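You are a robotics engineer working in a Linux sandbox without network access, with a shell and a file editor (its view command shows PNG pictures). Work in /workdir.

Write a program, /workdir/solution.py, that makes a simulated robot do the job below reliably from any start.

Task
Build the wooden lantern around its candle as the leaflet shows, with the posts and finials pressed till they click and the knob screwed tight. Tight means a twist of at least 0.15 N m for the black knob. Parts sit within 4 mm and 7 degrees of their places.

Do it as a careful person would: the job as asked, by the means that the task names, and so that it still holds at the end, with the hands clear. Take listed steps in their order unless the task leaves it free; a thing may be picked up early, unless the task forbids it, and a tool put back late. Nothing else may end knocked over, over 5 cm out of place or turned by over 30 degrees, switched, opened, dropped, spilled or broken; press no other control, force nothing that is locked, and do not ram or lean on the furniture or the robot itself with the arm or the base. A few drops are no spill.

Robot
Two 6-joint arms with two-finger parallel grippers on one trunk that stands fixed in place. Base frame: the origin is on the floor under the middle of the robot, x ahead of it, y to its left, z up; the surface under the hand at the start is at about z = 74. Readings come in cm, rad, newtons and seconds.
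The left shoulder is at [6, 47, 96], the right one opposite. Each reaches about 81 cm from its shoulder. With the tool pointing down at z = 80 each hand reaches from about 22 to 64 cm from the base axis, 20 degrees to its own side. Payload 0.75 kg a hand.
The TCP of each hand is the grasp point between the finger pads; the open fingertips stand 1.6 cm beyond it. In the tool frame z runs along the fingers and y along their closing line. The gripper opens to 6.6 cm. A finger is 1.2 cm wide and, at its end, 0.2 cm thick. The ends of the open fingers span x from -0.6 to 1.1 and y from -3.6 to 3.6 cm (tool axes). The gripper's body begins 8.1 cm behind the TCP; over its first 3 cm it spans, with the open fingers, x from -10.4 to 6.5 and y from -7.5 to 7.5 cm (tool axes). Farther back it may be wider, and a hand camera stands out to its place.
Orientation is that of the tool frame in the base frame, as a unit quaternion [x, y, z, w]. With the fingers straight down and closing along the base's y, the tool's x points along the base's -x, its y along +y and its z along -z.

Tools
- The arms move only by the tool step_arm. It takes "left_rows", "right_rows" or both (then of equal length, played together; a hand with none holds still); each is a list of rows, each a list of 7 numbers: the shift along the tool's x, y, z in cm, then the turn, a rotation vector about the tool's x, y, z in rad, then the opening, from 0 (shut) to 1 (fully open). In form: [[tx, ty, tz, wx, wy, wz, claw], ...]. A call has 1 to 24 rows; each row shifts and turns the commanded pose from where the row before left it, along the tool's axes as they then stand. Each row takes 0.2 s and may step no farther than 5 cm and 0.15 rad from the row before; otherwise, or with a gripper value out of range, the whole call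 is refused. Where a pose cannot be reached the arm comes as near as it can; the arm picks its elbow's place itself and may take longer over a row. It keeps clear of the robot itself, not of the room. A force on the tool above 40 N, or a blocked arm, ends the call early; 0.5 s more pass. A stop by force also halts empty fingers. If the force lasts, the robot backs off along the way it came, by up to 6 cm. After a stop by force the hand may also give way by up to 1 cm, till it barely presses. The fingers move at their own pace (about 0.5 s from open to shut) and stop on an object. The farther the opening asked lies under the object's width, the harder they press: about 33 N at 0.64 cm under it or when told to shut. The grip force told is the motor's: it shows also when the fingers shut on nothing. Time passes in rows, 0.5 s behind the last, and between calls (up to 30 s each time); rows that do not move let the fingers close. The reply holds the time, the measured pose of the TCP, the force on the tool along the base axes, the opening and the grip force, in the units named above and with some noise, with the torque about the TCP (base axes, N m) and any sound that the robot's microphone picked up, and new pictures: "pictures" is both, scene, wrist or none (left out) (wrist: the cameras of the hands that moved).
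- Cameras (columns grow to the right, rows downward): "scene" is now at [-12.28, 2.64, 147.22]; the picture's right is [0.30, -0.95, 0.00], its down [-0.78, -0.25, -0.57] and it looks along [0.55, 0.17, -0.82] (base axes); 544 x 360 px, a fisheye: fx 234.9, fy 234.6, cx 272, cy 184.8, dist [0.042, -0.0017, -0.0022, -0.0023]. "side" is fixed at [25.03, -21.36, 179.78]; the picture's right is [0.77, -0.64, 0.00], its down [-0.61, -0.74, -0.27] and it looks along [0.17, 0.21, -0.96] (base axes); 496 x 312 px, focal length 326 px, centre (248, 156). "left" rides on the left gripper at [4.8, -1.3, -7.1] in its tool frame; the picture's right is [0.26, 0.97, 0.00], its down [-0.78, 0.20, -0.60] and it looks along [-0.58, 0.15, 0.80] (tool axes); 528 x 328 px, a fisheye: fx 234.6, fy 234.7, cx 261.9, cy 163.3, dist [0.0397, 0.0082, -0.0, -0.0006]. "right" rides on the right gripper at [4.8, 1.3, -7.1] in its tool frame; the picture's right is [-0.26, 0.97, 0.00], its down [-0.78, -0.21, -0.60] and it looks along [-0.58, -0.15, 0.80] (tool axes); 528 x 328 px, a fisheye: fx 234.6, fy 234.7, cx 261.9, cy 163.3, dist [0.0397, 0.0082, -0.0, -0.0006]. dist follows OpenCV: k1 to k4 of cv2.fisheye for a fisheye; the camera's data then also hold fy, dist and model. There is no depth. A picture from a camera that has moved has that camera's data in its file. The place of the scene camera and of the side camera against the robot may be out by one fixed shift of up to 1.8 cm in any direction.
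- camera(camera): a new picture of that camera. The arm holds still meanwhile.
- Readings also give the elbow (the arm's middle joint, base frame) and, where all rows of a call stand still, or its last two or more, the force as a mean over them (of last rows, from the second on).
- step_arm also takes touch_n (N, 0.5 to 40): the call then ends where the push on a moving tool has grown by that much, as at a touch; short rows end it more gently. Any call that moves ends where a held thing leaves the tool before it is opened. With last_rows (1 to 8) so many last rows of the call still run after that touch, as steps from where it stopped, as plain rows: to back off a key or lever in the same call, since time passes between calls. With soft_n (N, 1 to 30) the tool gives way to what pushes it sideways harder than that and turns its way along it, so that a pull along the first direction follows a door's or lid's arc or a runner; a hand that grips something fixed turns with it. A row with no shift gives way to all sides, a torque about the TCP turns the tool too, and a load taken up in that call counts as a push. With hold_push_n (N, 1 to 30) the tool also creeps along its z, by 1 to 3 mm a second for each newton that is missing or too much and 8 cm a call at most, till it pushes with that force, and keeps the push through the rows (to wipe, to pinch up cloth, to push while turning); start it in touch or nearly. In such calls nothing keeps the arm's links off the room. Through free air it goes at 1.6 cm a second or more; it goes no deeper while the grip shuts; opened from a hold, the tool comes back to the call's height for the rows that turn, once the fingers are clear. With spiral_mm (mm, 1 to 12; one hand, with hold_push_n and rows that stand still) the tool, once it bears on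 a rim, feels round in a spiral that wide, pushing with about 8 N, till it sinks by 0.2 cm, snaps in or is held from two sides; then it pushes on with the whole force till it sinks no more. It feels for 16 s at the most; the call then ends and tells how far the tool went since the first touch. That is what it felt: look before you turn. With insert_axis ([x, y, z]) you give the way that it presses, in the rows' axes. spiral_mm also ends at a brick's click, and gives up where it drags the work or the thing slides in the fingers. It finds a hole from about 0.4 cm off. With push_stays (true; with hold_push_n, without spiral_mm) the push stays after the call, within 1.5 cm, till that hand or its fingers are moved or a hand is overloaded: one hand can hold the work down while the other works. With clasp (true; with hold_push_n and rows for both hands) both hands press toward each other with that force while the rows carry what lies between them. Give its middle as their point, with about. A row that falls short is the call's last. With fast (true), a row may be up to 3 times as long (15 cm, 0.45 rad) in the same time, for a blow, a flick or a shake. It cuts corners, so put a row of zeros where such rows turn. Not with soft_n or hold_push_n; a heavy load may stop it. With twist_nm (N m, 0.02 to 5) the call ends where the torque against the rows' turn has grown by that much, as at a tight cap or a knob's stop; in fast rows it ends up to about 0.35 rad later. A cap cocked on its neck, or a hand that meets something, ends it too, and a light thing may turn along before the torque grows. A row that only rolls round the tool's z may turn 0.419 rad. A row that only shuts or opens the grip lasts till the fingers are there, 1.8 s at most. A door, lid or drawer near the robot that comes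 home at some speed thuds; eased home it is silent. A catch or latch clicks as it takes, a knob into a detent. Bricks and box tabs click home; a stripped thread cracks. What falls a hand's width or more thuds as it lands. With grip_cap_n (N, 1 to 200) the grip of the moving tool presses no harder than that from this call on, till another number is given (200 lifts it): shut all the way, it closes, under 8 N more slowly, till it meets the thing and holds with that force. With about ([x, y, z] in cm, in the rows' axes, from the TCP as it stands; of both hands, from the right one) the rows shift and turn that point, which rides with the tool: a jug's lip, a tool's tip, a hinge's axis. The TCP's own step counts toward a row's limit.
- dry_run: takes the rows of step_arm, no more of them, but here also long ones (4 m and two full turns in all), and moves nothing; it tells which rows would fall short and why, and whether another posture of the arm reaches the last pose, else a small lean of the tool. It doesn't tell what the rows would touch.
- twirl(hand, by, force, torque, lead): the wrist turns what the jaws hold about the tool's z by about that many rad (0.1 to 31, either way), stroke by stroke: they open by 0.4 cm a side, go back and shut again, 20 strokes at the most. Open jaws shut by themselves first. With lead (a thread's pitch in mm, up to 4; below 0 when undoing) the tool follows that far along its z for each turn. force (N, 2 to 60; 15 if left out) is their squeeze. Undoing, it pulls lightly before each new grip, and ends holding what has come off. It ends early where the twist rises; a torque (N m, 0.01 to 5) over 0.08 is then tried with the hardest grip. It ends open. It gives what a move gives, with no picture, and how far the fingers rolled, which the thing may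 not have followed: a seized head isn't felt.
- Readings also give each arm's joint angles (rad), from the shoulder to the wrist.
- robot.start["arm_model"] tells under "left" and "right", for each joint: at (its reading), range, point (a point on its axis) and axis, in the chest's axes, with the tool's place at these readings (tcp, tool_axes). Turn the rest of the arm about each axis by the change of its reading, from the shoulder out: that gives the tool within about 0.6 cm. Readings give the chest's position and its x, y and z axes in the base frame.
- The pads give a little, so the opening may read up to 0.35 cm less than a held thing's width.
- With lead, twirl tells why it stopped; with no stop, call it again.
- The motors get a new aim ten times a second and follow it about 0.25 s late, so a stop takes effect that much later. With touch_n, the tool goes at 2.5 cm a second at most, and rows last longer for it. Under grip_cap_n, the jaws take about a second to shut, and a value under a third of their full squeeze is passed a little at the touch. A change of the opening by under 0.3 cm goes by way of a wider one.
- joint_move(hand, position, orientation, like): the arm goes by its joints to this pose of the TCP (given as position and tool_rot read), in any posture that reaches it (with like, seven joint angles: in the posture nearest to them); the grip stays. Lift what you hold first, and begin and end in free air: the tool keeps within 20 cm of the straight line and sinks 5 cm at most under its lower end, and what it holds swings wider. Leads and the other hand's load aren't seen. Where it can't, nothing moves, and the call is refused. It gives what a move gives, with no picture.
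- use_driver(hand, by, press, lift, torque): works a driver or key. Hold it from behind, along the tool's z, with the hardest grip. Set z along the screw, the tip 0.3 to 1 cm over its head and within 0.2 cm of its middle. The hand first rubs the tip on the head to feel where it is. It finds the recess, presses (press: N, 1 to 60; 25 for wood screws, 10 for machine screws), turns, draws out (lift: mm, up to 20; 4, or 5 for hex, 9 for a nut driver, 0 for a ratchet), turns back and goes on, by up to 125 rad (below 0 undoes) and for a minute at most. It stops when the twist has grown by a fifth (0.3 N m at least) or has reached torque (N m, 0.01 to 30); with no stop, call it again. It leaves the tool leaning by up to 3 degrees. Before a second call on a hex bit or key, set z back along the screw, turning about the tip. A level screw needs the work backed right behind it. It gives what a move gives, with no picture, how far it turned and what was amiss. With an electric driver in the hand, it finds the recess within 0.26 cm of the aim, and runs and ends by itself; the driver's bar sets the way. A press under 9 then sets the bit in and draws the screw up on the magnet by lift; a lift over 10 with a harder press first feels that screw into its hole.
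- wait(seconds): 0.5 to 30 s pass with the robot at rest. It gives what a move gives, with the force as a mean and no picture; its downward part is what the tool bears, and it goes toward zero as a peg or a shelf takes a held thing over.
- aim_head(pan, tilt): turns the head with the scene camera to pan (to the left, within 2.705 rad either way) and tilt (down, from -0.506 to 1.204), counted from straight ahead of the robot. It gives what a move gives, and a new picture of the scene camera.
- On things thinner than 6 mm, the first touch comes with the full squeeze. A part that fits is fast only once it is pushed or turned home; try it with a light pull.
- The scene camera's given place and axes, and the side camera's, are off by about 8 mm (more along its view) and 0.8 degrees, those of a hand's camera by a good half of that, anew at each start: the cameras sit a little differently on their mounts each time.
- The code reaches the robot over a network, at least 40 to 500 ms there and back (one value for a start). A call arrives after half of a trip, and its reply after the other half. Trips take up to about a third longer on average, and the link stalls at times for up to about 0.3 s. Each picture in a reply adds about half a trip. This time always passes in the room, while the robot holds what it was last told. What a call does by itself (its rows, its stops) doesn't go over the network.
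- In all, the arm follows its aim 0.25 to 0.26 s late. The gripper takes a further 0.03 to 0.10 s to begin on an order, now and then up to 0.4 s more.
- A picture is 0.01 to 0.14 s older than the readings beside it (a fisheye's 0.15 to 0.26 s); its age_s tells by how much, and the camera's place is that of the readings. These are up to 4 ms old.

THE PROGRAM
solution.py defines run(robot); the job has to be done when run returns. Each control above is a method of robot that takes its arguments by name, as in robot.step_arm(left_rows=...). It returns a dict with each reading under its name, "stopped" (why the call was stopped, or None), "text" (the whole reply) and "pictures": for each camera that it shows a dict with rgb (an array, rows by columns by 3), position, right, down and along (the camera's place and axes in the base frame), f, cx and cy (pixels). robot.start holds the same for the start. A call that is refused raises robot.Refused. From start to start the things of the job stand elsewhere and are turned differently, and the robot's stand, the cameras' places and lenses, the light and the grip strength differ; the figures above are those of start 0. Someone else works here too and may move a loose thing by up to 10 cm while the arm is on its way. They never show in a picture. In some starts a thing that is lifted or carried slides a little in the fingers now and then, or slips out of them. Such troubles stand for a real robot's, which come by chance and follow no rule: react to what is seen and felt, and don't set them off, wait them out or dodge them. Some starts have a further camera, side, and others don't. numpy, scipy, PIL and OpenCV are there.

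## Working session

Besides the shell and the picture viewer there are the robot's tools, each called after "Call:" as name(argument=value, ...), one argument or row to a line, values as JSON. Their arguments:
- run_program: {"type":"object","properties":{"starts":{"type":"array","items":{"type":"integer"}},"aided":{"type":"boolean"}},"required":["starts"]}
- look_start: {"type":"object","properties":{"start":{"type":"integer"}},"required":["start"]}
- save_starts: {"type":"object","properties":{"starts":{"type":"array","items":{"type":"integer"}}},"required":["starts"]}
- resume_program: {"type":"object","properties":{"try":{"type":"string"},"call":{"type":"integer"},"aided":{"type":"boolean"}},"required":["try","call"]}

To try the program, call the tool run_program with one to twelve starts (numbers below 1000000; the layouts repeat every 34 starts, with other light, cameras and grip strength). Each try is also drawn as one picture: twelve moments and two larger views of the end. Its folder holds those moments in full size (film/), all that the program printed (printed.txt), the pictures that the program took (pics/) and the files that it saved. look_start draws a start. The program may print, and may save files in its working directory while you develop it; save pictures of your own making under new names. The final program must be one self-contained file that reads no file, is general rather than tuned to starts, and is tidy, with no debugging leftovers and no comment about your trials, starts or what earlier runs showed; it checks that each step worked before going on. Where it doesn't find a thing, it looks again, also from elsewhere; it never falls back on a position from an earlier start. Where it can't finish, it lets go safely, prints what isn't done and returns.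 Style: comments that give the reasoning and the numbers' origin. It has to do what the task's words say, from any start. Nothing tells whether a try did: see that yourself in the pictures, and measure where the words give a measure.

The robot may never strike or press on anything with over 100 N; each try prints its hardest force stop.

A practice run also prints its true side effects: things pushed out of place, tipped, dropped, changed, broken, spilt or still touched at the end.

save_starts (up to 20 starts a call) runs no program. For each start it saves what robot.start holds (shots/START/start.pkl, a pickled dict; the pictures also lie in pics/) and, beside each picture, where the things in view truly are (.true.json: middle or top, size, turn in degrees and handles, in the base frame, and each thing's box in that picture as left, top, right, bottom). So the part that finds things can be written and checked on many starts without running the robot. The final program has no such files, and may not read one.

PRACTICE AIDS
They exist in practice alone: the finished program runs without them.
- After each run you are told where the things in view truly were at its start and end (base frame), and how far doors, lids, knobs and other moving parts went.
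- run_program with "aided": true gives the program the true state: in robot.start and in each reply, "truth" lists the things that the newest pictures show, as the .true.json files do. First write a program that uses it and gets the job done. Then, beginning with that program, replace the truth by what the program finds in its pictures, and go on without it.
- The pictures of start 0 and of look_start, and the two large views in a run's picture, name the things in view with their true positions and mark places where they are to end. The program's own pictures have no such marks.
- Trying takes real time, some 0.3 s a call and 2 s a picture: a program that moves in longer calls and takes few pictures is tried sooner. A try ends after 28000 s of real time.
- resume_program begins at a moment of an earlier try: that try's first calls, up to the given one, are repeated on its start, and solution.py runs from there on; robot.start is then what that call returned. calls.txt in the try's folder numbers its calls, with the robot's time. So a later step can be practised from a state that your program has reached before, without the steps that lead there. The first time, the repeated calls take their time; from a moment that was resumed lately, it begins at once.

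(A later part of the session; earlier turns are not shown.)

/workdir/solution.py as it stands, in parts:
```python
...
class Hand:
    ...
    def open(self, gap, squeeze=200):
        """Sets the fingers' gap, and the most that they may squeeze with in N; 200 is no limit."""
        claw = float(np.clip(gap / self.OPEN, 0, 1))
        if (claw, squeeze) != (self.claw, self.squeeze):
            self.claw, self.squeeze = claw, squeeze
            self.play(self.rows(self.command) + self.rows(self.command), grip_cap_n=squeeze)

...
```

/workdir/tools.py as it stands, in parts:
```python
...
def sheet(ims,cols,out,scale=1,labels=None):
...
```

Call:
run_program(
  starts=[182,187,197,200,201,202,203,204,205,206,207,208],
)

```text
start 182: the program ran to its end; ended at 1841 s after 1039 calls; force stops 1, the hardest at 40 N; side effects: none; picture: runs/032_start182/film.png
truly, at the start (base frame, cm): lantern base middle [52.0, 10.4, 75.3], turned -169.0 degrees; candle dish middle [57.2, -7.5, 74.7], turned 97.0 degrees; battery candle middle [49.2, -31.3, 78.9], turned 0.0 degrees; cross panel middle [46.7, 43.1, 80.9], turned -90.0 degrees; cross panel middle [51.9, 43.2, 80.9], turned -90.0 degrees; cross panel middle [57.1, 43.2, 80.9], turned -90.0 degrees; cross panel middle [62.3, 43.2, 80.9], turned -90.0 degrees; roof plate middle [61.3, -23.5, 79.5], turned 180.0 degrees; large roof block middle [34.1, 1.8, 74.6], turned 166.0 degrees; medium roof block middle [35.8, -6.2, 74.6], turned -80.0 degrees; small roof block middle [30.0, -25.9, 74.6], turned -29.0 degrees; white bead middle [40.3, 11.5, 74.9], turned -135.0 degrees; corner post middle [46.8, 30.1, 82.0], turned -90.0 degrees; corner post middle [52.0, 30.2, 82.0], turned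 -90.0 degrees; corner post middle [57.2, 30.2, 82.0], turned -90.0 degrees; corner post middle [62.4, 30.2, 82.0], turned -90.0 degrees
truly, at the end (base frame, cm): lantern base middle [34.7, 6.6, 75.3], turned -179.0 degrees; candle dish middle [34.8, 6.7, 76.7], turned 127.0 degrees; battery candle middle [34.7, 6.7, 81.2], turned -104.0 degrees; cross panel middle [34.8, 1.6, 82.4], turned -178.0 degrees; cross panel middle [39.7, 6.7, 82.4], turned 91.0 degrees; cross panel middle [29.7, 6.5, 82.4], turned -89.0 degrees; cross panel middle [34.6, 11.6, 82.4], turned -179.0 degrees; roof plate middle [34.8, 6.7, 92.9], turned -89.0 degrees; large roof block middle [34.8, 6.6, 91.1], turned -176.0 degrees; medium roof block middle [34.8, 6.6, 92.3], turned -86.0 degrees; small roof block middle [34.8, 6.7, 93.5], turned -85.0 degrees; white bead middle [34.8, 6.6, 95.0], turned 84.0 degrees; corner post middle [39.9, 1.8, 82.3], turned -178.0 degrees; corner post middle [29.9, 1.5, 82.3], turned -88.0 degrees; corner post middle [39.6, 11.7, 82.3], turned 2.0 degrees; corner post middle [29.6, 11.5, 82.3], turned -89.0 degrees
Trouble: the right arm was stopped: stopped in row 1 (right hand): the force on the tool passed its limit at 40 N (the readings are from after the stop); the commanded pose is now the measured one
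The lantern is built.

start 187: the program ran to its end; ended at 1893 s after 1035 calls; force stops 0; side effects: none; picture: runs/032_start187/film.png
truly, at the start (base frame, cm): lantern base middle [59.4, 6.7, 75.3], turned -109.0 degrees; candle dish middle [64.4, -44.8, 74.7], turned -165.0 degrees; battery candle middle [35.5, -22.0, 78.9], turned 66.0 degrees; cross panel middle [44.0, 39.5, 80.9], turned -90.0 degrees; cross panel middle [49.2, 39.5, 80.9], turned -90.0 degrees; cross panel middle [54.4, 39.5, 80.9], turned -90.0 degrees; cross panel middle [59.6, 39.5, 80.9], turned -90.0 degrees; roof plate middle [37.8, 2.2, 77.9], turned 141.0 degrees; large roof block middle [42.9, -16.2, 75.1], turned -90.0 degrees; medium roof block middle [48.0, -29.9, 75.1], turned 50.0 degrees; small roof block middle [29.6, -10.7, 74.6], turned -16.0 degrees; white bead middle [38.0, 15.2, 74.9], turned 170.0 degrees; corner post middle [44.0, 26.5, 82.0], turned -90.0 degrees; corner post middle [49.2, 26.5, 82.0], turned -90.0 degrees; corner post middle [54.4, 26.5, 82.0], turned -90.0 degrees; corner post middle [59.6, 26.5, 82.0], turned -90.0 degrees
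truly, at the end (base frame, cm): lantern base middle [34.8, 3.1, 75.3], turned -93.0 degrees; candle dish middle [34.8, 3.1, 76.7], turned -98.0 degrees; battery candle middle [34.7, 3.1, 81.2], turned -75.0 degrees; cross panel middle [34.6, -1.9, 82.4], turned 177.0 degrees; cross panel middle [39.9, 2.8, 82.4], turned 87.0 degrees; cross panel middle [29.9, 3.4, 82.4], turned 87.0 degrees; cross panel middle [35.2, 8.1, 82.4], turned -3.0 degrees; roof plate middle [34.9, 3.1, 92.9], turned 177.0 degrees; large roof block middle [34.9, 3.2, 91.1], turned 87.0 degrees; medium roof block middle [34.9, 3.2, 92.3], turned -4.0 degrees; small roof block middle [34.8, 3.1, 93.5], turned -93.0 degrees; white bead middle [34.9, 3.1, 95.0], turned 157.0 degrees; corner post middle [39.6, -2.1, 82.3], turned 177.0 degrees; corner post middle [29.6, -1.6, 82.3], turned 177.0 degrees; corner post middle [40.1, 7.8, 82.3], turned 177.0 degrees; corner post middle [30.1, 8.4, 82.3], turned 177.0 degrees
Trouble: the dish is not where it was
The lantern is built.

start 197: the program ran to its end; ended at 1904 s after 987 calls; force stops 0; side effects: none; picture: runs/032_start197/film.png
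truly, at the start (base frame, cm): lantern base middle [46.9, 7.7, 75.3], turned -176.0 degrees; candle dish middle [50.5, -28.9, 75.2], turned 38.0 degrees; battery candle middle [44.9, -43.9, 78.4], turned -94.0 degrees; cross panel middle [44.2, 40.0, 80.9], turned -80.0 degrees; cross panel middle [49.4, 40.9, 80.9], turned -80.0 degrees; cross panel middle [54.5, 41.8, 80.9], turned -80.0 degrees; cross panel middle [59.6, 42.7, 80.9], turned -80.0 degrees; roof plate middle [54.2, -15.3, 79.6], turned 6.0 degrees; large roof block middle [33.1, -3.6, 74.6], turned 63.0 degrees; medium roof block middle [43.0, -17.7, 75.1], turned 68.0 degrees; small roof block middle [30.2, -26.9, 74.6], turned 170.0 degrees; white bead middle [63.9, 36.5, 75.4], turned 102.0 degrees; corner post middle [46.5, 27.2, 82.0], turned -80.0 degrees; corner post middle [51.6, 28.1, 82.0], turned -80.0 degrees; corner post middle [56.8, 29.0, 82.0], turned -80.0 degrees; corner post middle [61.9, 29.9, 82.0], turned -80.0 degrees
truly, at the end (base frame, cm): lantern base middle [36.0, 7.3, 75.3], turned 145.0 degrees; candle dish middle [36.0, 7.3, 76.7], turned -76.0 degrees; battery candle middle [36.0, 7.2, 81.2], turned 63.0 degrees; cross panel middle [40.2, 4.4, 82.4], turned 56.0 degrees; cross panel middle [33.2, 3.1, 82.4], turned 145.0 degrees; cross panel middle [38.9, 11.4, 82.4], turned 146.0 degrees; cross panel middle [31.9, 10.1, 82.4], turned -125.0 degrees; roof plate middle [36.1, 7.3, 92.9], turned -35.0 degrees; large roof block middle [36.1, 7.3, 91.1], turned -35.0 degrees; medium roof block middle [36.1, 7.4, 92.3], turned -36.0 degrees; small roof block middle [36.1, 7.4, 93.5], turned 52.0 degrees; white bead middle [36.0, 7.4, 95.0], turned 9.0 degrees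; corner post middle [37.3, 0.3, 82.3], turned -125.0 degrees; corner post middle [43.0, 8.5, 82.3], turned 145.0 degrees; corner post middle [29.1, 6.0, 82.3], turned -35.0 degrees; corner post middle [34.7, 14.2, 82.3], turned -124.0 degrees
Trouble: the large block is not where it was
The lantern is built.

start 200: the program ran to its end; ended at 1708 s after 953 calls; force stops 0; side effects: none; picture: runs/032_start200/film.png
truly, at the start (base frame, cm): lantern base middle [48.8, -5.3, 75.3], turned -141.0 degrees; candle dish middle [56.3, -55.6, 74.7], turned 91.0 degrees; battery candle middle [64.1, -44.4, 78.4], turned -116.0 degrees; cross panel middle [37.6, 32.2, 80.9], turned -86.0 degrees; cross panel middle [42.8, 32.6, 80.9], turned -86.0 degrees; cross panel middle [48.0, 33.0, 80.9], turned -86.0 degrees; cross panel middle [53.2, 33.4, 80.9], turned -86.0 degrees; roof plate middle [41.8, -30.3, 78.4], turned -177.0 degrees; large roof block middle [30.9, -8.2, 74.6], turned -119.0 degrees; medium roof block middle [39.7, -39.9, 75.1], turned 83.0 degrees; small roof block middle [52.9, -25.4, 75.1], turned -88.0 degrees; white bead middle [30.3, 13.5, 75.4], turned 125.0 degrees; corner post middle [38.6, 19.2, 82.0], turned -86.0 degrees; corner post middle [43.8, 19.6, 82.0], turned -86.0 degrees; corner post middle [49.0, 20.0, 82.0], turned -86.0 degrees; corner post middle [54.2, 20.4, 82.0], turned -86.0 degrees
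truly, at the end (base frame, cm): lantern base middle [30.5, 1.2, 75.3], turned 175.0 degrees; candle dish middle [30.6, 1.2, 76.7], turned 95.0 degrees; battery candle middle [30.6, 1.2, 81.2], turned -57.0 degrees; cross panel middle [30.1, -3.8, 82.4], turned 175.0 degrees; cross panel middle [35.5, 0.7, 82.4], turned 85.0 degrees; cross panel middle [25.5, 1.7, 82.4], turned -95.0 degrees; cross panel middle [31.0, 6.2, 82.4], turned -5.0 degrees; roof plate middle [30.6, 1.3, 92.9], turned -6.0 degrees; large roof block middle [30.6, 1.3, 91.1], turned 175.0 degrees; medium roof block middle [30.5, 1.3, 92.3], turned -96.0 degrees; small roof block middle [30.5, 1.3, 93.5], turned -6.0 degrees; white bead middle [30.5, 1.3, 95.0], turned 131.0 degrees; corner post middle [35.0, -4.2, 82.3], turned 175.0 degrees; corner post middle [25.1, -3.3, 82.3], turned 174.0 degrees; corner post middle [36.0, 5.7, 82.3], turned 84.0 degrees; corner post middle [26.0, 6.7, 82.3], turned 174.0 degrees
Trouble: the right arm was stopped: stopped in row 15 (right hand): the held thing left the tool; the commanded pose is now the measured one
Trouble: the roof is not where it was
Trouble: the finial is not where it was
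Trouble: the finial lies on its side
The lantern is built.

start 201: the program ran to its end; ended at 1829 s after 1099 calls; force stops 0; side effects: none; picture: runs/032_start201/film.png
truly, at the start (base frame, cm): lantern base middle [57.4, -2.8, 75.3], turned -155.0 degrees; candle dish middle [48.9, -43.1, 75.2], turned -159.0 degrees; battery candle middle [57.5, -42.4, 78.9], turned 110.0 degrees; cross panel middle [49.6, 29.3, 80.9], turned -90.0 degrees; cross panel middle [54.8, 29.2, 80.9], turned -90.0 degrees; cross panel middle [60.0, 29.2, 80.9], turned -90.0 degrees; cross panel middle [65.2, 29.2, 80.9], turned -90.0 degrees; roof plate middle [60.5, -29.5, 79.6], turned -90.0 degrees; large roof block middle [40.0, -12.1, 74.6], turned 7.0 degrees; medium roof block middle [74.8, -43.9, 74.6], turned -66.0 degrees; small roof block middle [60.5, -56.8, 74.6], turned -78.0 degrees; white bead middle [65.7, 42.7, 74.9], turned 51.0 degrees; corner post middle [49.6, 16.3, 82.0], turned -90.0 degrees; corner post middle [54.8, 16.2, 82.0], turned -90.0 degrees; corner post middle [60.0, 16.2, 82.0], turned -90.0 degrees; corner post middle [65.2, 16.2, 82.0], turned -90.0 degrees
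truly, at the end (base frame, cm): lantern base middle [40.6, -4.4, 75.3], turned 169.0 degrees; candle dish middle [40.7, -4.4, 76.7], turned -36.0 degrees; battery candle middle [40.7, -4.4, 81.2], turned 153.0 degrees; cross panel middle [39.8, -9.3, 82.4], turned -10.0 degrees; cross panel middle [45.5, -5.3, 82.4], turned -101.0 degrees; cross panel middle [35.7, -3.5, 82.4], turned -100.0 degrees; cross panel middle [41.6, 0.6, 82.4], turned -11.0 degrees; roof plate middle [40.7, -4.3, 92.9], turned -11.0 degrees; large roof block middle [40.7, -4.3, 91.1], turned 78.0 degrees; medium roof block middle [40.7, -4.3, 92.3], turned -11.0 degrees; small roof block middle [40.7, -4.4, 93.5], turned -12.0 degrees; white bead middle [40.7, -4.4, 95.0], turned -36.0 degrees; corner post middle [44.6, -10.2, 82.3], turned 169.0 degrees; corner post middle [34.8, -8.4, 82.3], turned 170.0 degrees; corner post middle [46.5, -0.4, 82.3], turned -100.0 degrees; corner post middle [36.6, 1.5, 82.3], turned -101.0 degrees
Trouble: the post has not clicked
The lantern is built.

start 202: the program ran to its end; ended at 1740 s after 940 calls; force stops 0; side effects: none; picture: runs/032_start202/film.png
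truly, at the start (base frame, cm): lantern base middle [48.6, -0.7, 75.3], turned 91.0 degrees; candle dish middle [42.7, -38.4, 75.2], turned -64.0 degrees; battery candle middle [47.0, -51.0, 78.4], turned 81.0 degrees; cross panel middle [39.8, 35.2, 80.9], turned -89.0 degrees; cross panel middle [45.0, 35.3, 80.9], turned -89.0 degrees; cross panel middle [50.2, 35.4, 80.9], turned -89.0 degrees; cross panel middle [55.4, 35.5, 80.9], turned -89.0 degrees; roof plate middle [47.6, -22.7, 79.6], turned 100.0 degrees; large roof block middle [32.5, 0.1, 74.6], turned -33.0 degrees; medium roof block middle [33.1, -32.1, 75.1], turned -40.0 degrees; small roof block middle [56.3, -20.9, 75.1], turned 55.0 degrees; white bead middle [64.9, 26.6, 74.9], turned 150.0 degrees; corner post middle [40.0, 22.2, 82.0], turned -89.0 degrees; corner post middle [45.2, 22.3, 82.0], turned -89.0 degrees; corner post middle [50.4, 22.4, 82.0], turned -89.0 degrees; corner post middle [55.6, 22.5, 82.0], turned -89.0 degrees
truly, at the end (base frame, cm): lantern base middle [30.3, 4.5, 75.3], turned 77.0 degrees; candle dish middle [30.3, 4.5, 76.7], turned -107.0 degrees; battery candle middle [30.2, 4.5, 81.2], turned 14.0 degrees; cross panel middle [29.2, -0.3, 82.4], turned 167.0 degrees; cross panel middle [35.2, 3.4, 82.4], turned 77.0 degrees; cross panel middle [25.5, 5.5, 82.4], turned 77.0 degrees; cross panel middle [31.5, 9.4, 82.4], turned -13.0 degrees; roof plate middle [30.3, 4.5, 92.9], turned 77.0 degrees; large roof block middle [30.3, 4.4, 91.1], turned -13.0 degrees; medium roof block middle [30.4, 4.5, 92.3], turned -103.0 degrees; small roof block middle [30.4, 4.5, 93.5], turned 167.0 degrees; white bead middle [30.3, 4.4, 95.0], turned 105.0 degrees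; corner post middle [34.1, -1.5, 82.3], turned 168.0 degrees; corner post middle [24.3, 0.7, 82.3], turned -103.0 degrees; corner post middle [36.3, 8.3, 82.3], turned -103.0 degrees; corner post middle [26.6, 10.5, 82.3], turned -13.0 degrees
The lantern is built.

start 203: the program ran to its end; ended at 1760 s after 957 calls; force stops 0; side effects: none; picture: runs/032_start203/film.png
truly, at the start (base frame, cm): lantern base middle [53.1, 3.9, 75.3], turned 11.0 degrees; candle dish middle [70.2, -37.9, 74.7], turned 34.0 degrees; battery candle middle [61.7, -31.1, 78.4], turned 143.0 degrees; cross panel middle [38.7, 35.6, 80.9], turned -90.0 degrees; cross panel middle [43.9, 35.6, 80.9], turned -90.0 degrees; cross panel middle [49.1, 35.6, 80.9], turned -90.0 degrees; cross panel middle [54.3, 35.5, 80.9], turned -90.0 degrees; roof plate middle [45.4, -21.7, 79.6], turned 36.0 degrees; large roof block middle [28.8, -11.0, 74.6], turned 105.0 degrees; medium roof block middle [30.6, 7.5, 74.6], turned 7.0 degrees; small roof block middle [44.5, -51.7, 74.6], turned 143.0 degrees; white bead middle [41.4, 18.1, 75.4], turned -105.0 degrees; corner post middle [38.6, 22.6, 82.0], turned -90.0 degrees; corner post middle [43.8, 22.6, 82.0], turned -90.0 degrees; corner post middle [49.0, 22.6, 82.0], turned -90.0 degrees; corner post middle [54.2, 22.5, 82.0], turned -90.0 degrees
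truly, at the end (base frame, cm): lantern base middle [30.7, 5.0, 75.3], turned -7.0 degrees; candle dish middle [30.7, 5.0, 76.7], turned 139.0 degrees; battery candle middle [30.7, 5.0, 81.2], turned -174.0 degrees; cross panel middle [30.1, 0.0, 82.4], turned 173.0 degrees; cross panel middle [35.7, 4.3, 82.4], turned 83.0 degrees; cross panel middle [25.8, 5.5, 82.4], turned 83.0 degrees; cross panel middle [31.4, 9.9, 82.4], turned 173.0 degrees; roof plate middle [30.8, 5.0, 92.9], turned -7.0 degrees; large roof block middle [30.8, 5.0, 91.1], turned 83.0 degrees; medium roof block middle [30.8, 5.0, 92.3], turned -7.0 degrees; small roof block middle [30.8, 5.0, 93.5], turned -8.0 degrees; white bead middle [30.7, 5.0, 95.0], turned -37.0 degrees; corner post middle [35.1, -0.6, 82.3], turned 173.0 degrees; corner post middle [25.2, 0.6, 82.3], turned -97.0 degrees; corner post middle [36.3, 9.3, 82.3], turned -97.0 degrees; corner post middle [26.4, 10.5, 82.3], turned -7.0 degrees
Trouble: the knob is not where it was
The lantern is built.

start 204: the program ran to its end; ended at 1829 s after 987 calls; force stops 0; side effects: none; picture: runs/032_start204/film.png
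truly, at the start (base frame, cm): lantern base middle [54.4, -6.9, 75.3], turned -86.0 degrees; candle dish middle [63.7, -39.1, 74.7], turned -91.0 degrees; battery candle middle [66.8, -32.2, 78.4], turned -176.0 degrees; cross panel middle [41.4, 31.3, 80.9], turned -91.0 degrees; cross panel middle [46.6, 31.3, 80.9], turned -91.0 degrees; cross panel middle [51.8, 31.2, 80.9], turned -91.0 degrees; cross panel middle [57.0, 31.2, 80.9], turned -91.0 degrees; roof plate middle [45.5, -28.2, 79.6], turned -32.0 degrees; large roof block middle [29.8, -14.6, 74.6], turned 75.0 degrees; medium roof block middle [47.1, -43.8, 75.1], turned -52.0 degrees; small roof block middle [49.2, -18.2, 74.6], turned 28.0 degrees; white bead middle [44.3, 4.8, 74.9], turned 149.0 degrees; corner post middle [41.3, 18.3, 82.0], turned -91.0 degrees; corner post middle [46.5, 18.3, 82.0], turned -91.0 degrees; corner post middle [51.7, 18.2, 82.0], turned -91.0 degrees; corner post middle [56.9, 18.2, 82.0], turned -91.0 degrees
truly, at the end (base frame, cm): lantern base middle [29.9, 2.0, 75.3], turned -95.0 degrees; candle dish middle [29.9, 2.0, 76.7], turned -55.0 degrees; battery candle middle [29.9, 1.9, 81.2], turned -112.0 degrees; cross panel middle [29.4, -3.0, 82.4], turned 175.0 degrees; cross panel middle [34.9, 1.5, 82.4], turned 85.0 degrees; cross panel middle [25.0, 2.4, 82.4], turned -95.0 degrees; cross panel middle [30.4, 6.9, 82.4], turned -5.0 degrees; roof plate middle [29.9, 2.0, 92.9], turned -96.0 degrees; large roof block middle [29.9, 2.0, 91.1], turned -5.0 degrees; medium roof block middle [29.9, 2.0, 92.3], turned -96.0 degrees; small roof block middle [29.9, 2.0, 93.5], turned 175.0 degrees; white bead middle [29.9, 2.0, 95.0], turned -8.0 degrees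; corner post middle [34.4, -3.4, 82.3], turned 175.0 degrees; corner post middle [24.5, -2.5, 82.3], turned 174.0 degrees; corner post middle [35.3, 6.5, 82.3], turned 175.0 degrees; corner post middle [25.4, 7.4, 82.3], turned 174.0 degrees
The lantern is built.

start 205: the program ran to its end; ended at 1615 s after 943 calls; force stops 0; side effects: none; picture: runs/032_start205/film.png
truly, at the start (base frame, cm): lantern base middle [62.3, 10.3, 75.3], turned 137.0 degrees; candle dish middle [45.8, -20.0, 75.2], turned 94.0 degrees; battery candle middle [71.9, -31.9, 78.4], turned 27.0 degrees; cross panel middle [50.6, 43.7, 80.9], turned -85.0 degrees; cross panel middle [55.8, 44.1, 80.9], turned -85.0 degrees; cross panel middle [61.0, 44.5, 80.9], turned -85.0 degrees; cross panel middle [66.2, 44.9, 80.9], turned -85.0 degrees; roof plate middle [64.9, -13.9, 79.6], turned -26.0 degrees; large roof block middle [44.8, 11.9, 74.6], turned 48.0 degrees; medium roof block middle [51.6, -9.4, 75.1], turned -81.0 degrees; small roof block middle [58.8, -37.4, 74.6], turned -99.0 degrees; white bead middle [52.6, 26.8, 75.4], turned -150.0 degrees; corner post middle [51.7, 30.7, 82.0], turned -85.0 degrees; corner post middle [56.9, 31.2, 82.0], turned -85.0 degrees; corner post middle [62.0, 31.6, 82.0], turned -85.0 degrees; corner post middle [67.2, 32.0, 82.0], turned -85.0 degrees
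truly, at the end (base frame, cm): lantern base middle [39.5, 7.1, 75.3], turned 165.0 degrees; candle dish middle [39.5, 7.1, 76.7], turned 9.0 degrees; battery candle middle [39.5, 7.1, 81.2], turned 90.0 degrees; cross panel middle [44.3, 5.8, 82.4], turned 75.0 degrees; cross panel middle [38.3, 2.2, 82.4], turned 165.0 degrees; cross panel middle [40.8, 12.0, 82.4], turned -15.0 degrees; cross panel middle [34.7, 8.3, 82.4], turned -105.0 degrees; roof plate middle [39.6, 7.1, 92.9], turned -15.0 degrees; large roof block middle [39.5, 7.1, 91.1], turned 165.0 degrees; medium roof block middle [39.5, 7.1, 92.3], turned -105.0 degrees; small roof block middle [39.5, 7.1, 93.5], turned -105.0 degrees; white bead middle [39.5, 7.1, 95.0], turned 58.0 degrees; corner post middle [43.1, 1.0, 82.3], turned -105.0 degrees; corner post middle [45.6, 10.7, 82.3], turned -105.0 degrees; corner post middle [33.4, 3.5, 82.3], turned 165.0 degrees; corner post middle [36.0, 13.2, 82.3], turned 165.0 degrees
Trouble: the medium block is not where it was
The lantern is built.

start 206: the program ran to its end; ended at 1682 s after 970 calls; force stops 0; side effects: none; picture: runs/032_start206/film.png
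truly, at the start (base frame, cm): lantern base middle [53.9, -1.3, 75.3], turned 23.0 degrees; candle dish middle [36.0, -36.9, 75.2], turned -161.0 degrees; battery candle middle [39.4, -29.5, 78.9], turned -95.0 degrees; cross panel middle [45.7, 35.9, 80.9], turned -85.0 degrees; cross panel middle [50.8, 36.3, 80.9], turned -85.0 degrees; cross panel middle [56.0, 36.8, 80.9], turned -85.0 degrees; cross panel middle [61.2, 37.2, 80.9], turned -85.0 degrees; roof plate middle [54.2, -27.6, 79.6], turned 94.0 degrees; large roof block middle [38.9, -19.6, 75.1], turned 14.0 degrees; medium roof block middle [34.9, -47.8, 74.6], turned 176.0 degrees; small roof block middle [47.7, -51.6, 74.6], turned -83.0 degrees; white bead middle [32.5, 12.5, 74.9], turned 45.0 degrees; corner post middle [46.8, 22.9, 82.0], turned -85.0 degrees; corner post middle [52.0, 23.4, 82.0], turned -85.0 degrees; corner post middle [57.1, 23.8, 82.0], turned -85.0 degrees; corner post middle [62.3, 24.2, 82.0], turned -85.0 degrees
truly, at the end (base frame, cm): lantern base middle [35.6, 2.3, 75.3], turned -4.0 degrees; candle dish middle [35.6, 2.3, 76.7], turned 15.0 degrees; battery candle middle [35.6, 2.3, 81.2], turned 162.0 degrees; cross panel middle [35.3, -2.8, 82.4], turned 177.0 degrees; cross panel middle [40.6, 1.9, 82.4], turned 86.0 degrees; cross panel middle [30.7, 2.6, 82.4], turned 86.0 degrees; cross panel middle [36.0, 7.2, 82.4], turned -4.0 degrees; roof plate middle [35.7, 2.3, 92.9], turned 176.0 degrees; large roof block middle [35.7, 2.4, 91.1], turned 176.0 degrees; medium roof block middle [35.6, 2.4, 92.3], turned 86.0 degrees; small roof block middle [35.6, 2.4, 93.5], turned 176.0 degrees; white bead middle [35.7, 2.3, 95.0], turned 131.0 degrees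; corner post middle [40.3, -3.0, 82.3], turned 176.0 degrees; corner post middle [30.3, -2.4, 82.3], turned 176.0 degrees; corner post middle [40.9, 6.9, 82.3], turned -94.0 degrees; corner post middle [31.0, 7.6, 82.3], turned -93.0 degrees
The lantern is built.

start 207: the program ran to its end; ended at 1701 s after 1012 calls; force stops 0; side effects: none; picture: runs/032_start207/film.png
truly, at the start (base frame, cm): lantern base middle [54.3, 2.7, 75.3], turned -54.0 degrees; candle dish middle [60.8, -51.4, 74.7], turned -48.0 degrees; battery candle middle [67.2, -29.3, 78.4], turned -83.0 degrees; cross panel middle [44.0, 34.5, 80.9], turned -90.0 degrees; cross panel middle [49.2, 34.5, 80.9], turned -90.0 degrees; cross panel middle [54.4, 34.5, 80.9], turned -90.0 degrees; cross panel middle [59.6, 34.5, 80.9], turned -90.0 degrees; roof plate middle [38.7, -42.7, 79.5], turned -173.0 degrees; large roof block middle [40.0, -47.5, 74.6], turned 162.0 degrees; medium roof block middle [37.2, -39.2, 75.1], turned 162.0 degrees; small roof block middle [37.6, -26.9, 75.1], turned 174.0 degrees; white bead middle [47.4, 49.7, 74.9], turned -102.0 degrees; corner post middle [44.0, 21.5, 82.0], turned -90.0 degrees; corner post middle [49.2, 21.5, 82.0], turned -90.0 degrees; corner post middle [54.4, 21.5, 82.0], turned -90.0 degrees; corner post middle [59.6, 21.5, 82.0], turned -90.0 degrees
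truly, at the end (base frame, cm): lantern base middle [35.4, 4.1, 75.3], turned -102.0 degrees; candle dish middle [35.4, 4.0, 76.7], turned 70.0 degrees; battery candle middle [35.4, 4.1, 81.2], turned -46.0 degrees; cross panel middle [34.3, -0.8, 82.4], turned 168.0 degrees; cross panel middle [40.3, 3.0, 82.4], turned -102.0 degrees; cross panel middle [30.5, 5.1, 82.4], turned -102.0 degrees; cross panel middle [36.5, 9.0, 82.4], turned -13.0 degrees; roof plate middle [35.5, 4.1, 92.9], turned -12.0 degrees; large roof block middle [35.5, 4.1, 91.1], turned -11.0 degrees; medium roof block middle [35.5, 4.1, 92.3], turned -11.0 degrees; small roof block middle [35.5, 4.1, 93.5], turned -8.0 degrees; white bead middle [35.5, 4.1, 95.0], turned -45.0 degrees; corner post middle [39.2, -1.9, 82.3], turned 167.0 degrees; corner post middle [29.5, 0.3, 82.3], turned 167.0 degrees; corner post middle [41.4, 7.9, 82.3], turned 168.0 degrees; corner post middle [31.6, 10.0, 82.3], turned 168.0 degrees
The lantern is built.

start 208: the program ran to its end; ended at 1845 s after 1032 calls; force stops 0; side effects: none; picture: runs/032_start208/film.png
truly, at the start (base frame, cm): lantern base middle [57.9, -11.3, 75.3], turned -50.0 degrees; candle dish middle [65.7, -48.1, 75.2], turned -21.0 degrees; battery candle middle [57.3, -56.2, 78.4], turned 81.0 degrees; cross panel middle [49.4, 22.1, 80.9], turned -91.0 degrees; cross panel middle [54.6, 22.0, 80.9], turned -91.0 degrees; cross panel middle [59.8, 21.9, 80.9], turned -91.0 degrees; cross panel middle [65.0, 21.8, 80.9], turned -91.0 degrees; roof plate middle [64.0, -32.8, 79.6], turned 28.0 degrees; large roof block middle [42.4, -5.2, 74.6], turned 110.0 degrees; medium roof block middle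 [40.5, -60.7, 74.6], turned -5.0 degrees; small roof block middle [43.7, -13.0, 74.6], turned 39.0 degrees; white bead middle [40.2, 28.3, 75.4], turned 34.0 degrees; corner post middle [49.2, 9.1, 82.0], turned -91.0 degrees; corner post middle [54.4, 9.0, 82.0], turned -91.0 degrees; corner post middle [59.6, 8.9, 82.0], turned -91.0 degrees; corner post middle [64.8, 8.8, 82.0], turned -91.0 degrees
truly, at the end (base frame, cm): lantern base middle [41.4, -7.7, 75.3], turned -17.0 degrees; candle dish middle [41.4, -7.7, 76.7], turned 10.0 degrees; battery candle middle [41.4, -7.7, 81.2], turned -91.0 degrees; cross panel middle [46.2, -9.2, 82.4], turned -108.0 degrees; cross panel middle [39.9, -12.5, 82.4], turned -17.0 degrees; cross panel middle [43.0, -3.0, 82.4], turned -18.0 degrees; cross panel middle [36.7, -6.2, 82.4], turned -107.0 degrees; roof plate middle [41.4, -7.7, 92.9], turned 73.0 degrees; large roof block middle [41.4, -7.6, 91.1], turned 163.0 degrees; medium roof block middle [41.4, -7.7, 92.3], turned -17.0 degrees; small roof block middle [41.4, -7.7, 93.5], turned 162.0 degrees; white bead middle [41.4, -7.7, 95.0], turned -161.0 degrees; corner post middle [44.7, -14.0, 82.3], turned -107.0 degrees; corner post middle [47.7, -4.4, 82.3], turned -106.0 degrees; corner post middle [35.2, -11.0, 82.3], turned -107.0 degrees; corner post middle [38.1, -1.4, 82.3], turned 163.0 degrees
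Trouble: the finial is not where it was
The lantern is built.
```

```bash
cd /workdir; md5sum solution.py keep/solution_032.py; ls runs/032_start182 runs/032_start182/film; python -c "
from PIL import Image
import glob
for f in sorted(glob.glob('runs/032_start182/film/*'))+['runs/032_start182/film.png']:
    if f.endswith(('png','jpg')): print(f,Image.open(f).size)
"; head -5 runs/032_start182/calls.txt
```

```text
29adf6aa869a80e6bd696db2830c5466  solution.py
29adf6aa869a80e6bd696db2830c5466  keep/solution_032.py
runs/032_start182:
calls.txt
film
film.png
pics
printed.txt
solution.py

runs/032_start182/film:
00_0s.png
01_53s.png
02_117s.png
03_170s.png
04_275s.png
05_428s.png
06_656s.png
07_854s.png
08_1052s.png
09_1230s.png
10_1516s.png
11_1841s.png
runs/032_start182/film/00_0s.png (640, 400)
runs/032_start182/film/01_53s.png (640, 400)
runs/032_start182/film/02_117s.png (640, 400)
runs/032_start182/film/03_170s.png (640, 400)
runs/032_start182/film/04_275s.png (640, 400)
runs/032_start182/film/05_428s.png (640, 400)
runs/032_start182/film/06_656s.png (640, 400)
runs/032_start182/film/07_854s.png (640, 400)
runs/032_start182/film/08_1052s.png (640, 400)
runs/032_start182/film/09_1230s.png (640, 400)
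runs/032_start182/film/10_1516s.png (640, 400)
runs/032_start182/film/11_1841s.png (640, 400)
runs/032_start182/film.png (1280, 1000)
1 0.8 s joint_move
2 1.6 s joint_move
3 4.7 s step_arm
4 10.1 s step_arm
5 11.4 s aim_head
```

View /workdir/runs/032_start200/film.png

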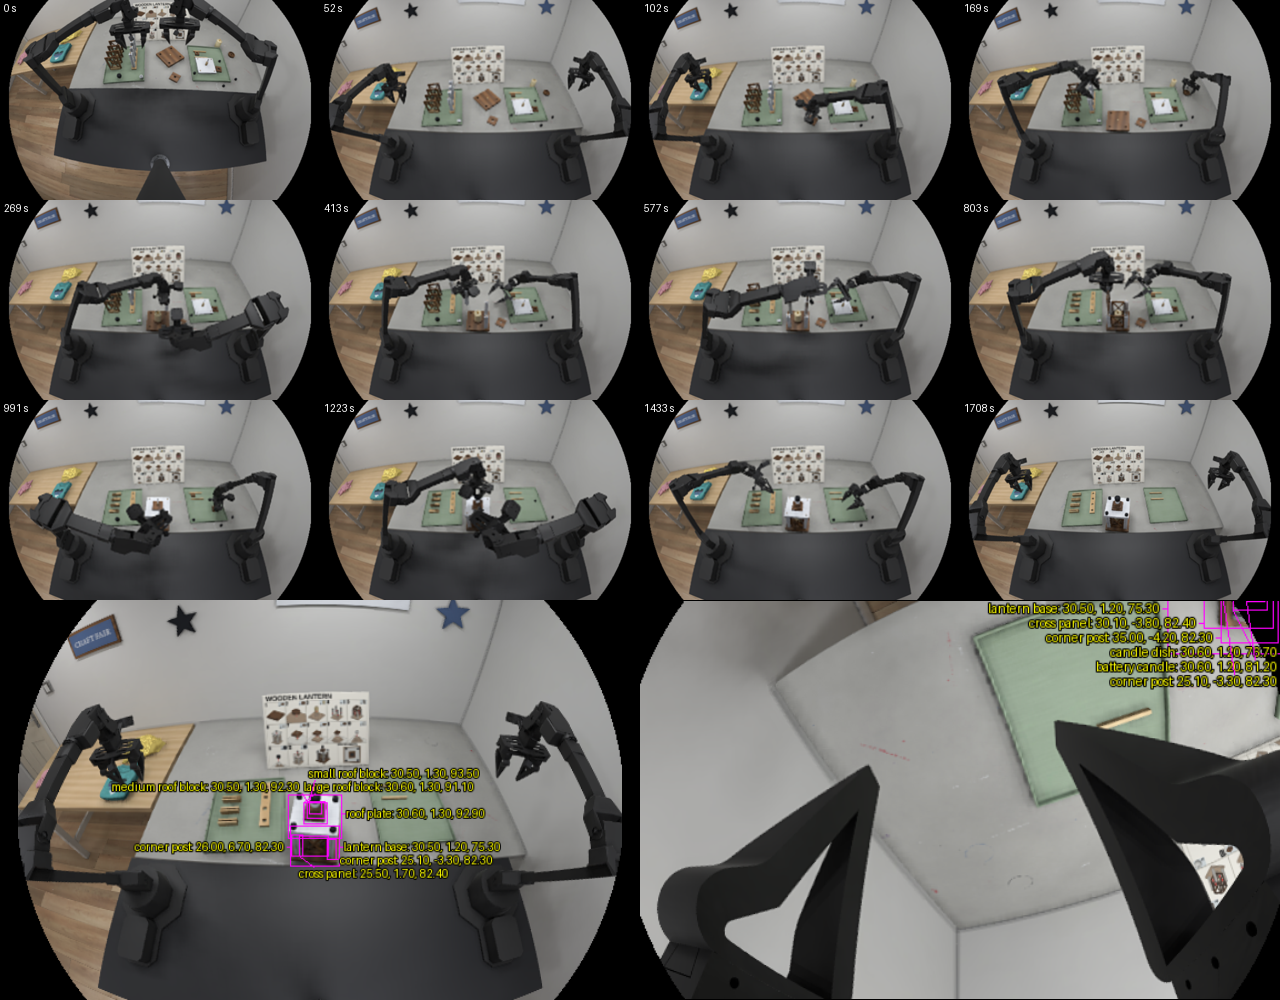

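```bash
cd /workdir; export OMP_NUM_THREADS=1; cat > u104.py <<'E'
import sys,glob,os,numpy as np,cv2
from PIL import Image
from tools import sheet
run=sys.argv[1]; D=sorted(glob.glob(f'runs/{run}_start*'))
ims=[];lab=[]
for d in D:
    im=np.array(Image.open(sorted(glob.glob(d+'/film/*.png'))[-1]).convert('RGB'))[130:290,190:470]
    ims.append(cv2.resize(im,None,fx=2,fy=2,interpolation=cv2.INTER_CUBIC)); lab.append(d.split('start')[1])
sheet(ims,3,'v/a.png',1,lab)
ims=[];lab=[]
for d in D:
    F=sorted(glob.glob(d+'/pics/*.png'),key=lambda f:int(os.path.basename(f).split('_')[0]))
    im=np.array(Image.open(F[-1]).convert('RGB')); ims.append(cv2.resize(im,(528,328))); lab.append(d.split('start')[1]+' '+os.path.basename(F[-1]))
sheet(ims,3,'v/b.png',1,lab)
E
timeout 100 python u104.py 032
```

```text
(no output)
```

View /workdir/v/a.png

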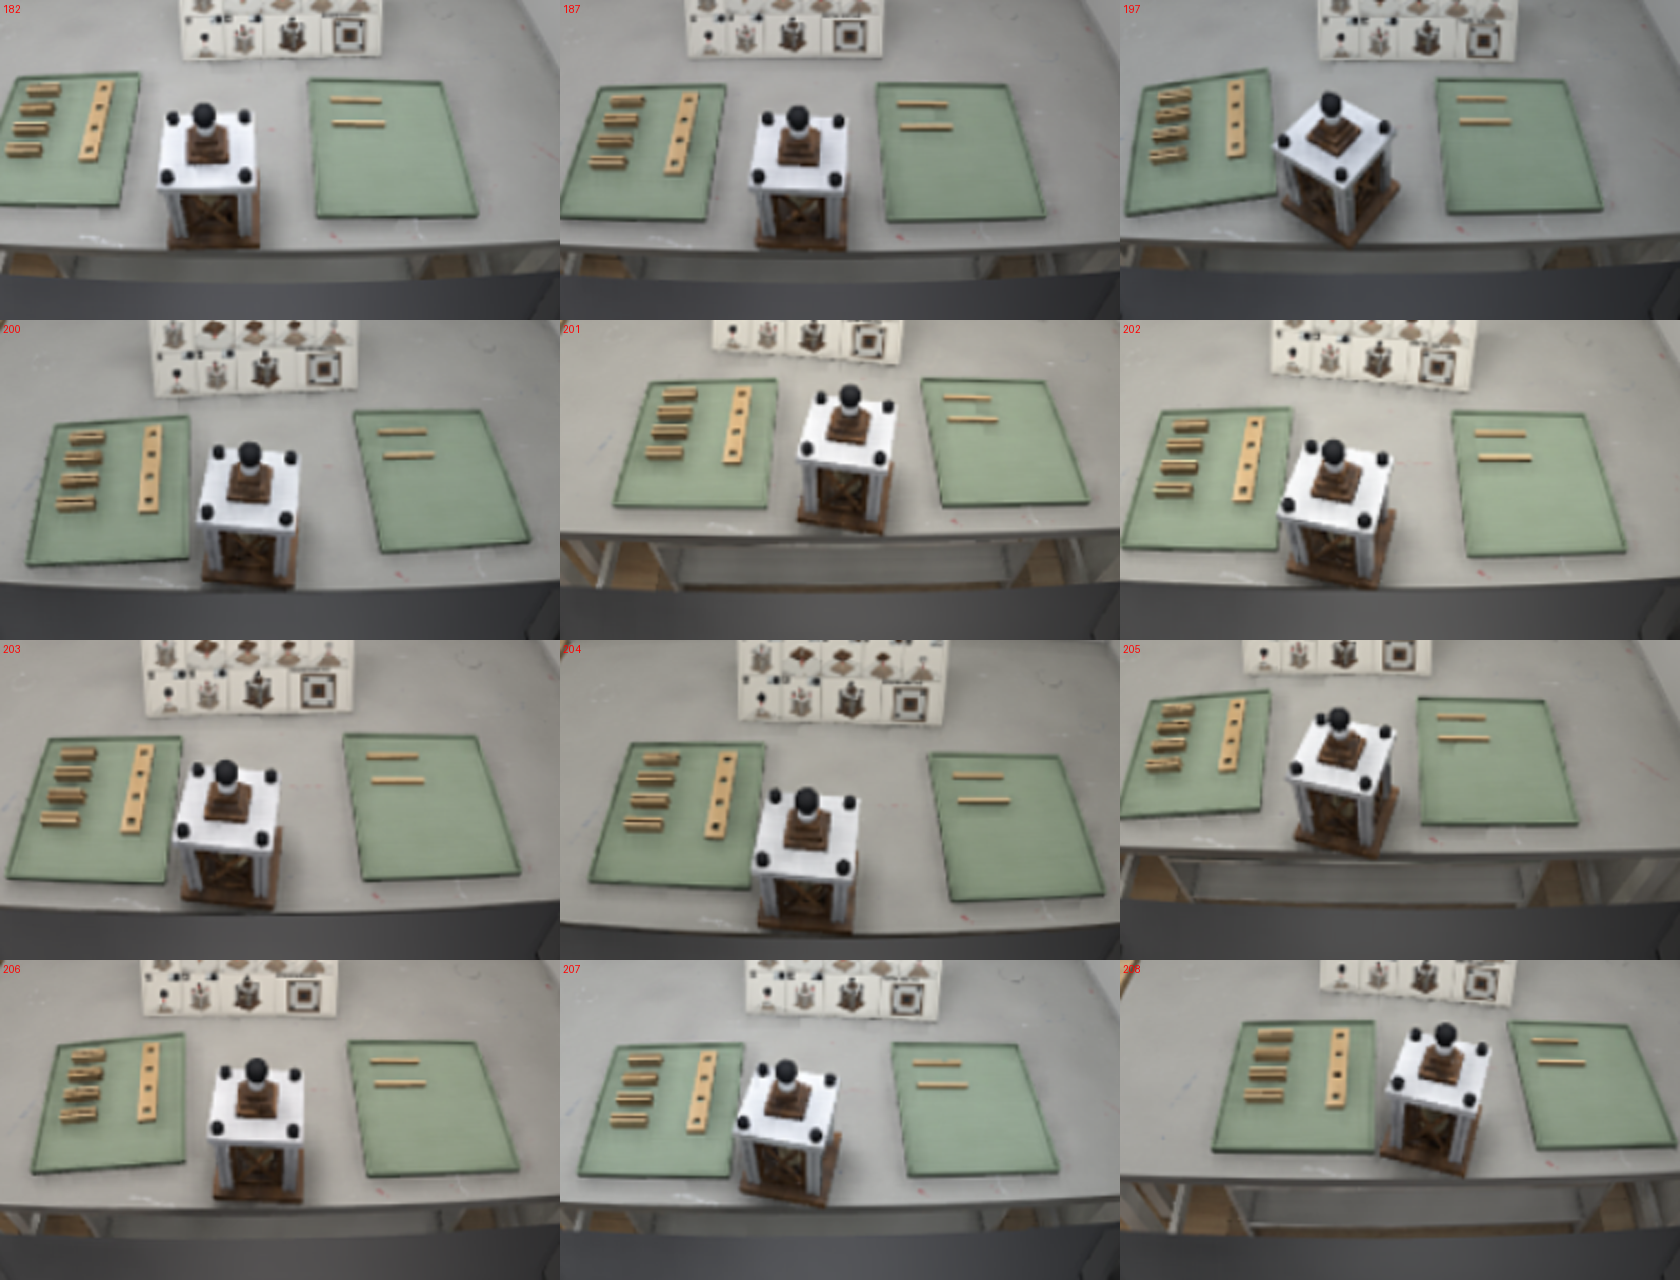

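View /workdir/v/b.png

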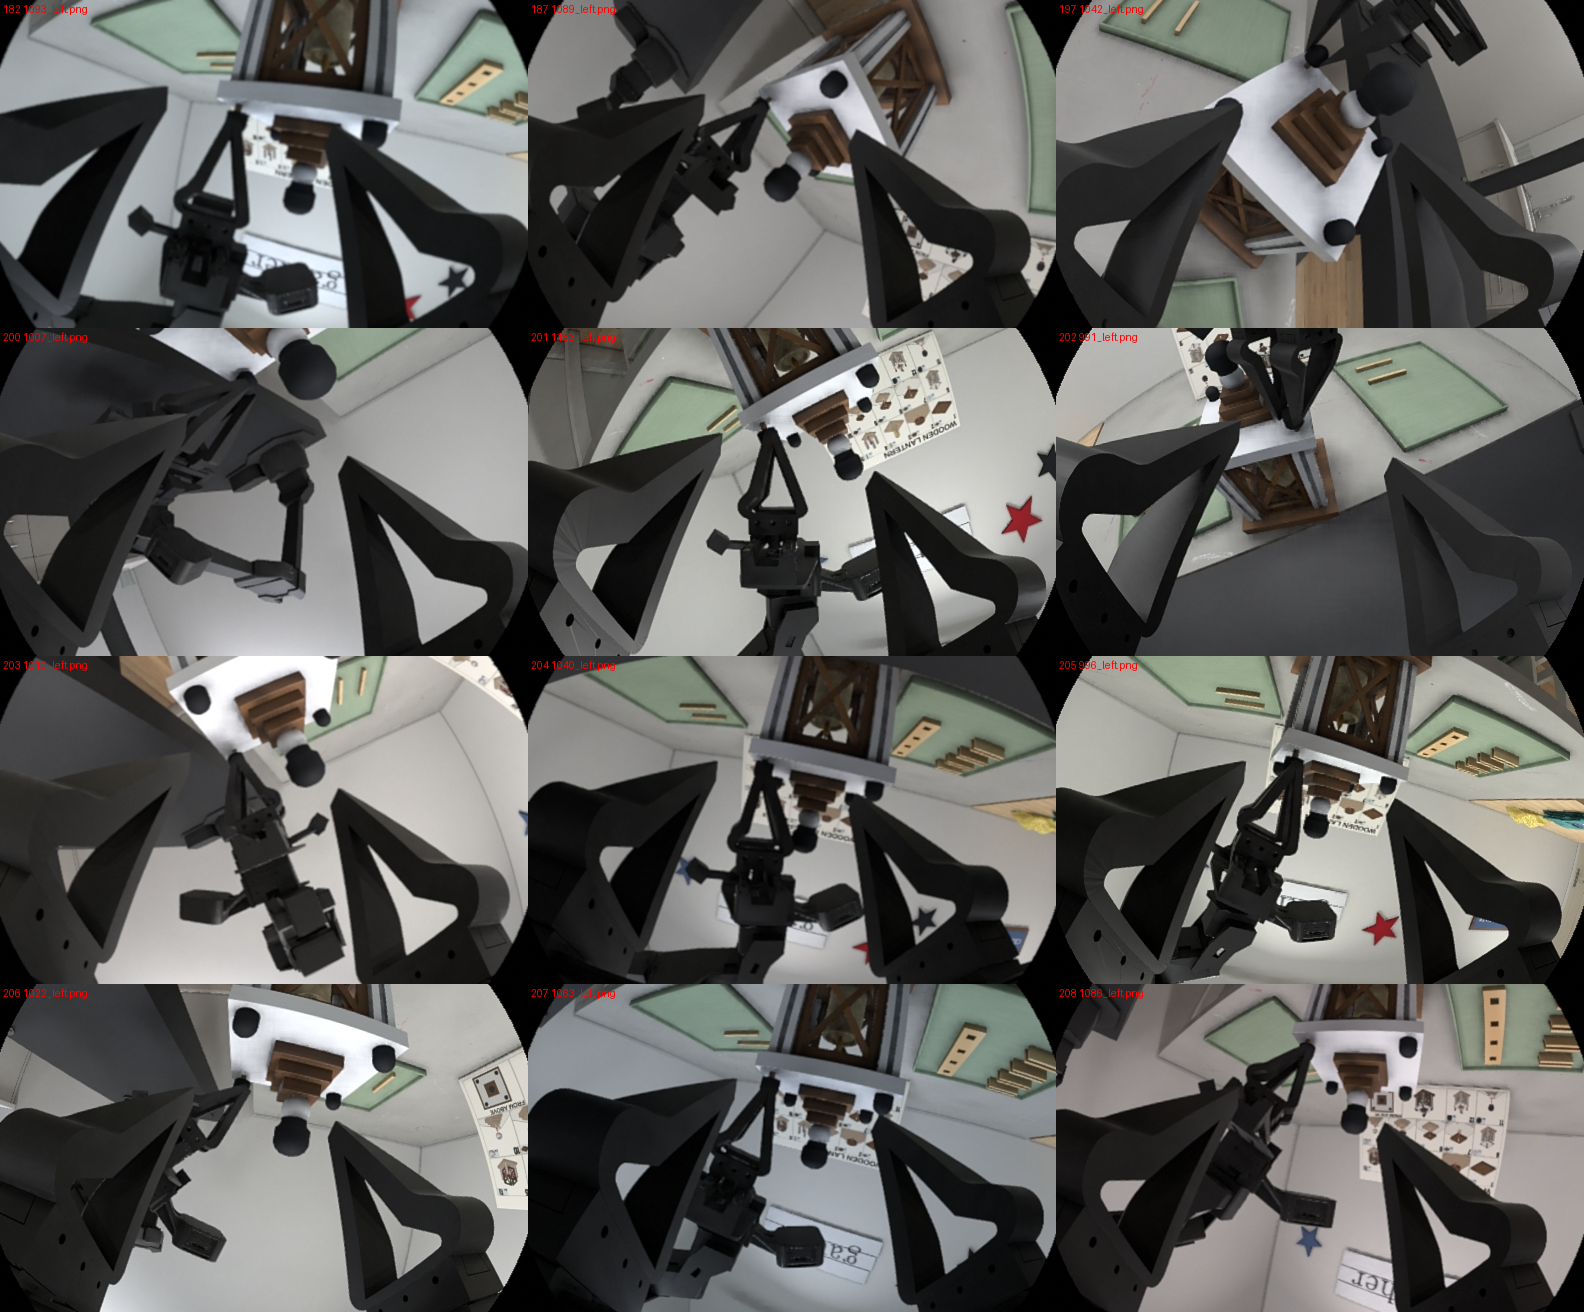

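```bash
cd /workdir; cat pn.py sh.py; for s in 182 201 200; do echo == $s; grep -n joint_move runs/032_start$s/calls.txt; grep -v -E "^[0-9]+ [0-9.]+ s (step_arm|camera|joint_move|aim_head)$" runs/032_start$s/calls.txt | head; done
```

```text
# pn.py DIR a b: picture numbers of camera calls a..b
import sys,glob,os
d=sys.argv[1]; calls=[l.split() for l in open(f'runs/{d}/calls.txt')]
use=[int(c[0]) for c in calls if c[3] in('camera','aim_head')]
F=sorted(glob.glob(f'runs/{d}/pics/*.png'),key=lambda f:int(os.path.basename(f).split('_')[0]))
M=dict(zip(use[::-1],F[::-1]))
print(' '.join(f'{k}={os.path.basename(M[k])[:-4].replace("_left","l").replace("_right","r")}' for k in sorted(M) if int(sys.argv[2])<=k<=int(sys.argv[3])))
# sh.py DIR cols scale name name ... [crop x0,y0,x1,y1]
import sys,glob,numpy as np,cv2
from PIL import Image
from tools import sheet
d,cols,sc=sys.argv[1],int(sys.argv[2]),float(sys.argv[3]); crop=[a for a in sys.argv[4:] if ',' in a]; names=[a for a in sys.argv[4:] if ',' not in a]
ims=[]
for n in names:
    im=np.array(Image.open(glob.glob(f'runs/{d}/pics/{n}_*.png')[0]).convert('RGB'))
    if crop: x0,y0,x1,y1=map(int,crop[0].split(',')); im=im[y0:y1,x0:x1]
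    ims.append(cv2.resize(im,None,fx=sc,fy=sc,interpolation=cv2.INTER_CUBIC))
sheet(ims,cols,'/workdir/v/a.png',1,names)
== 182
1:1 0.8 s joint_move
2:2 1.6 s joint_move
671:671 1117.6 s joint_move
== 201
1:1 0.9 s joint_move
2:2 1.7 s joint_move
== 200
1:1 0.9 s joint_move
2:2 1.7 s joint_move
478:478 858.6 s joint_move
817:817 1435.6 s joint_move
829:829 1458.2 s joint_move
```

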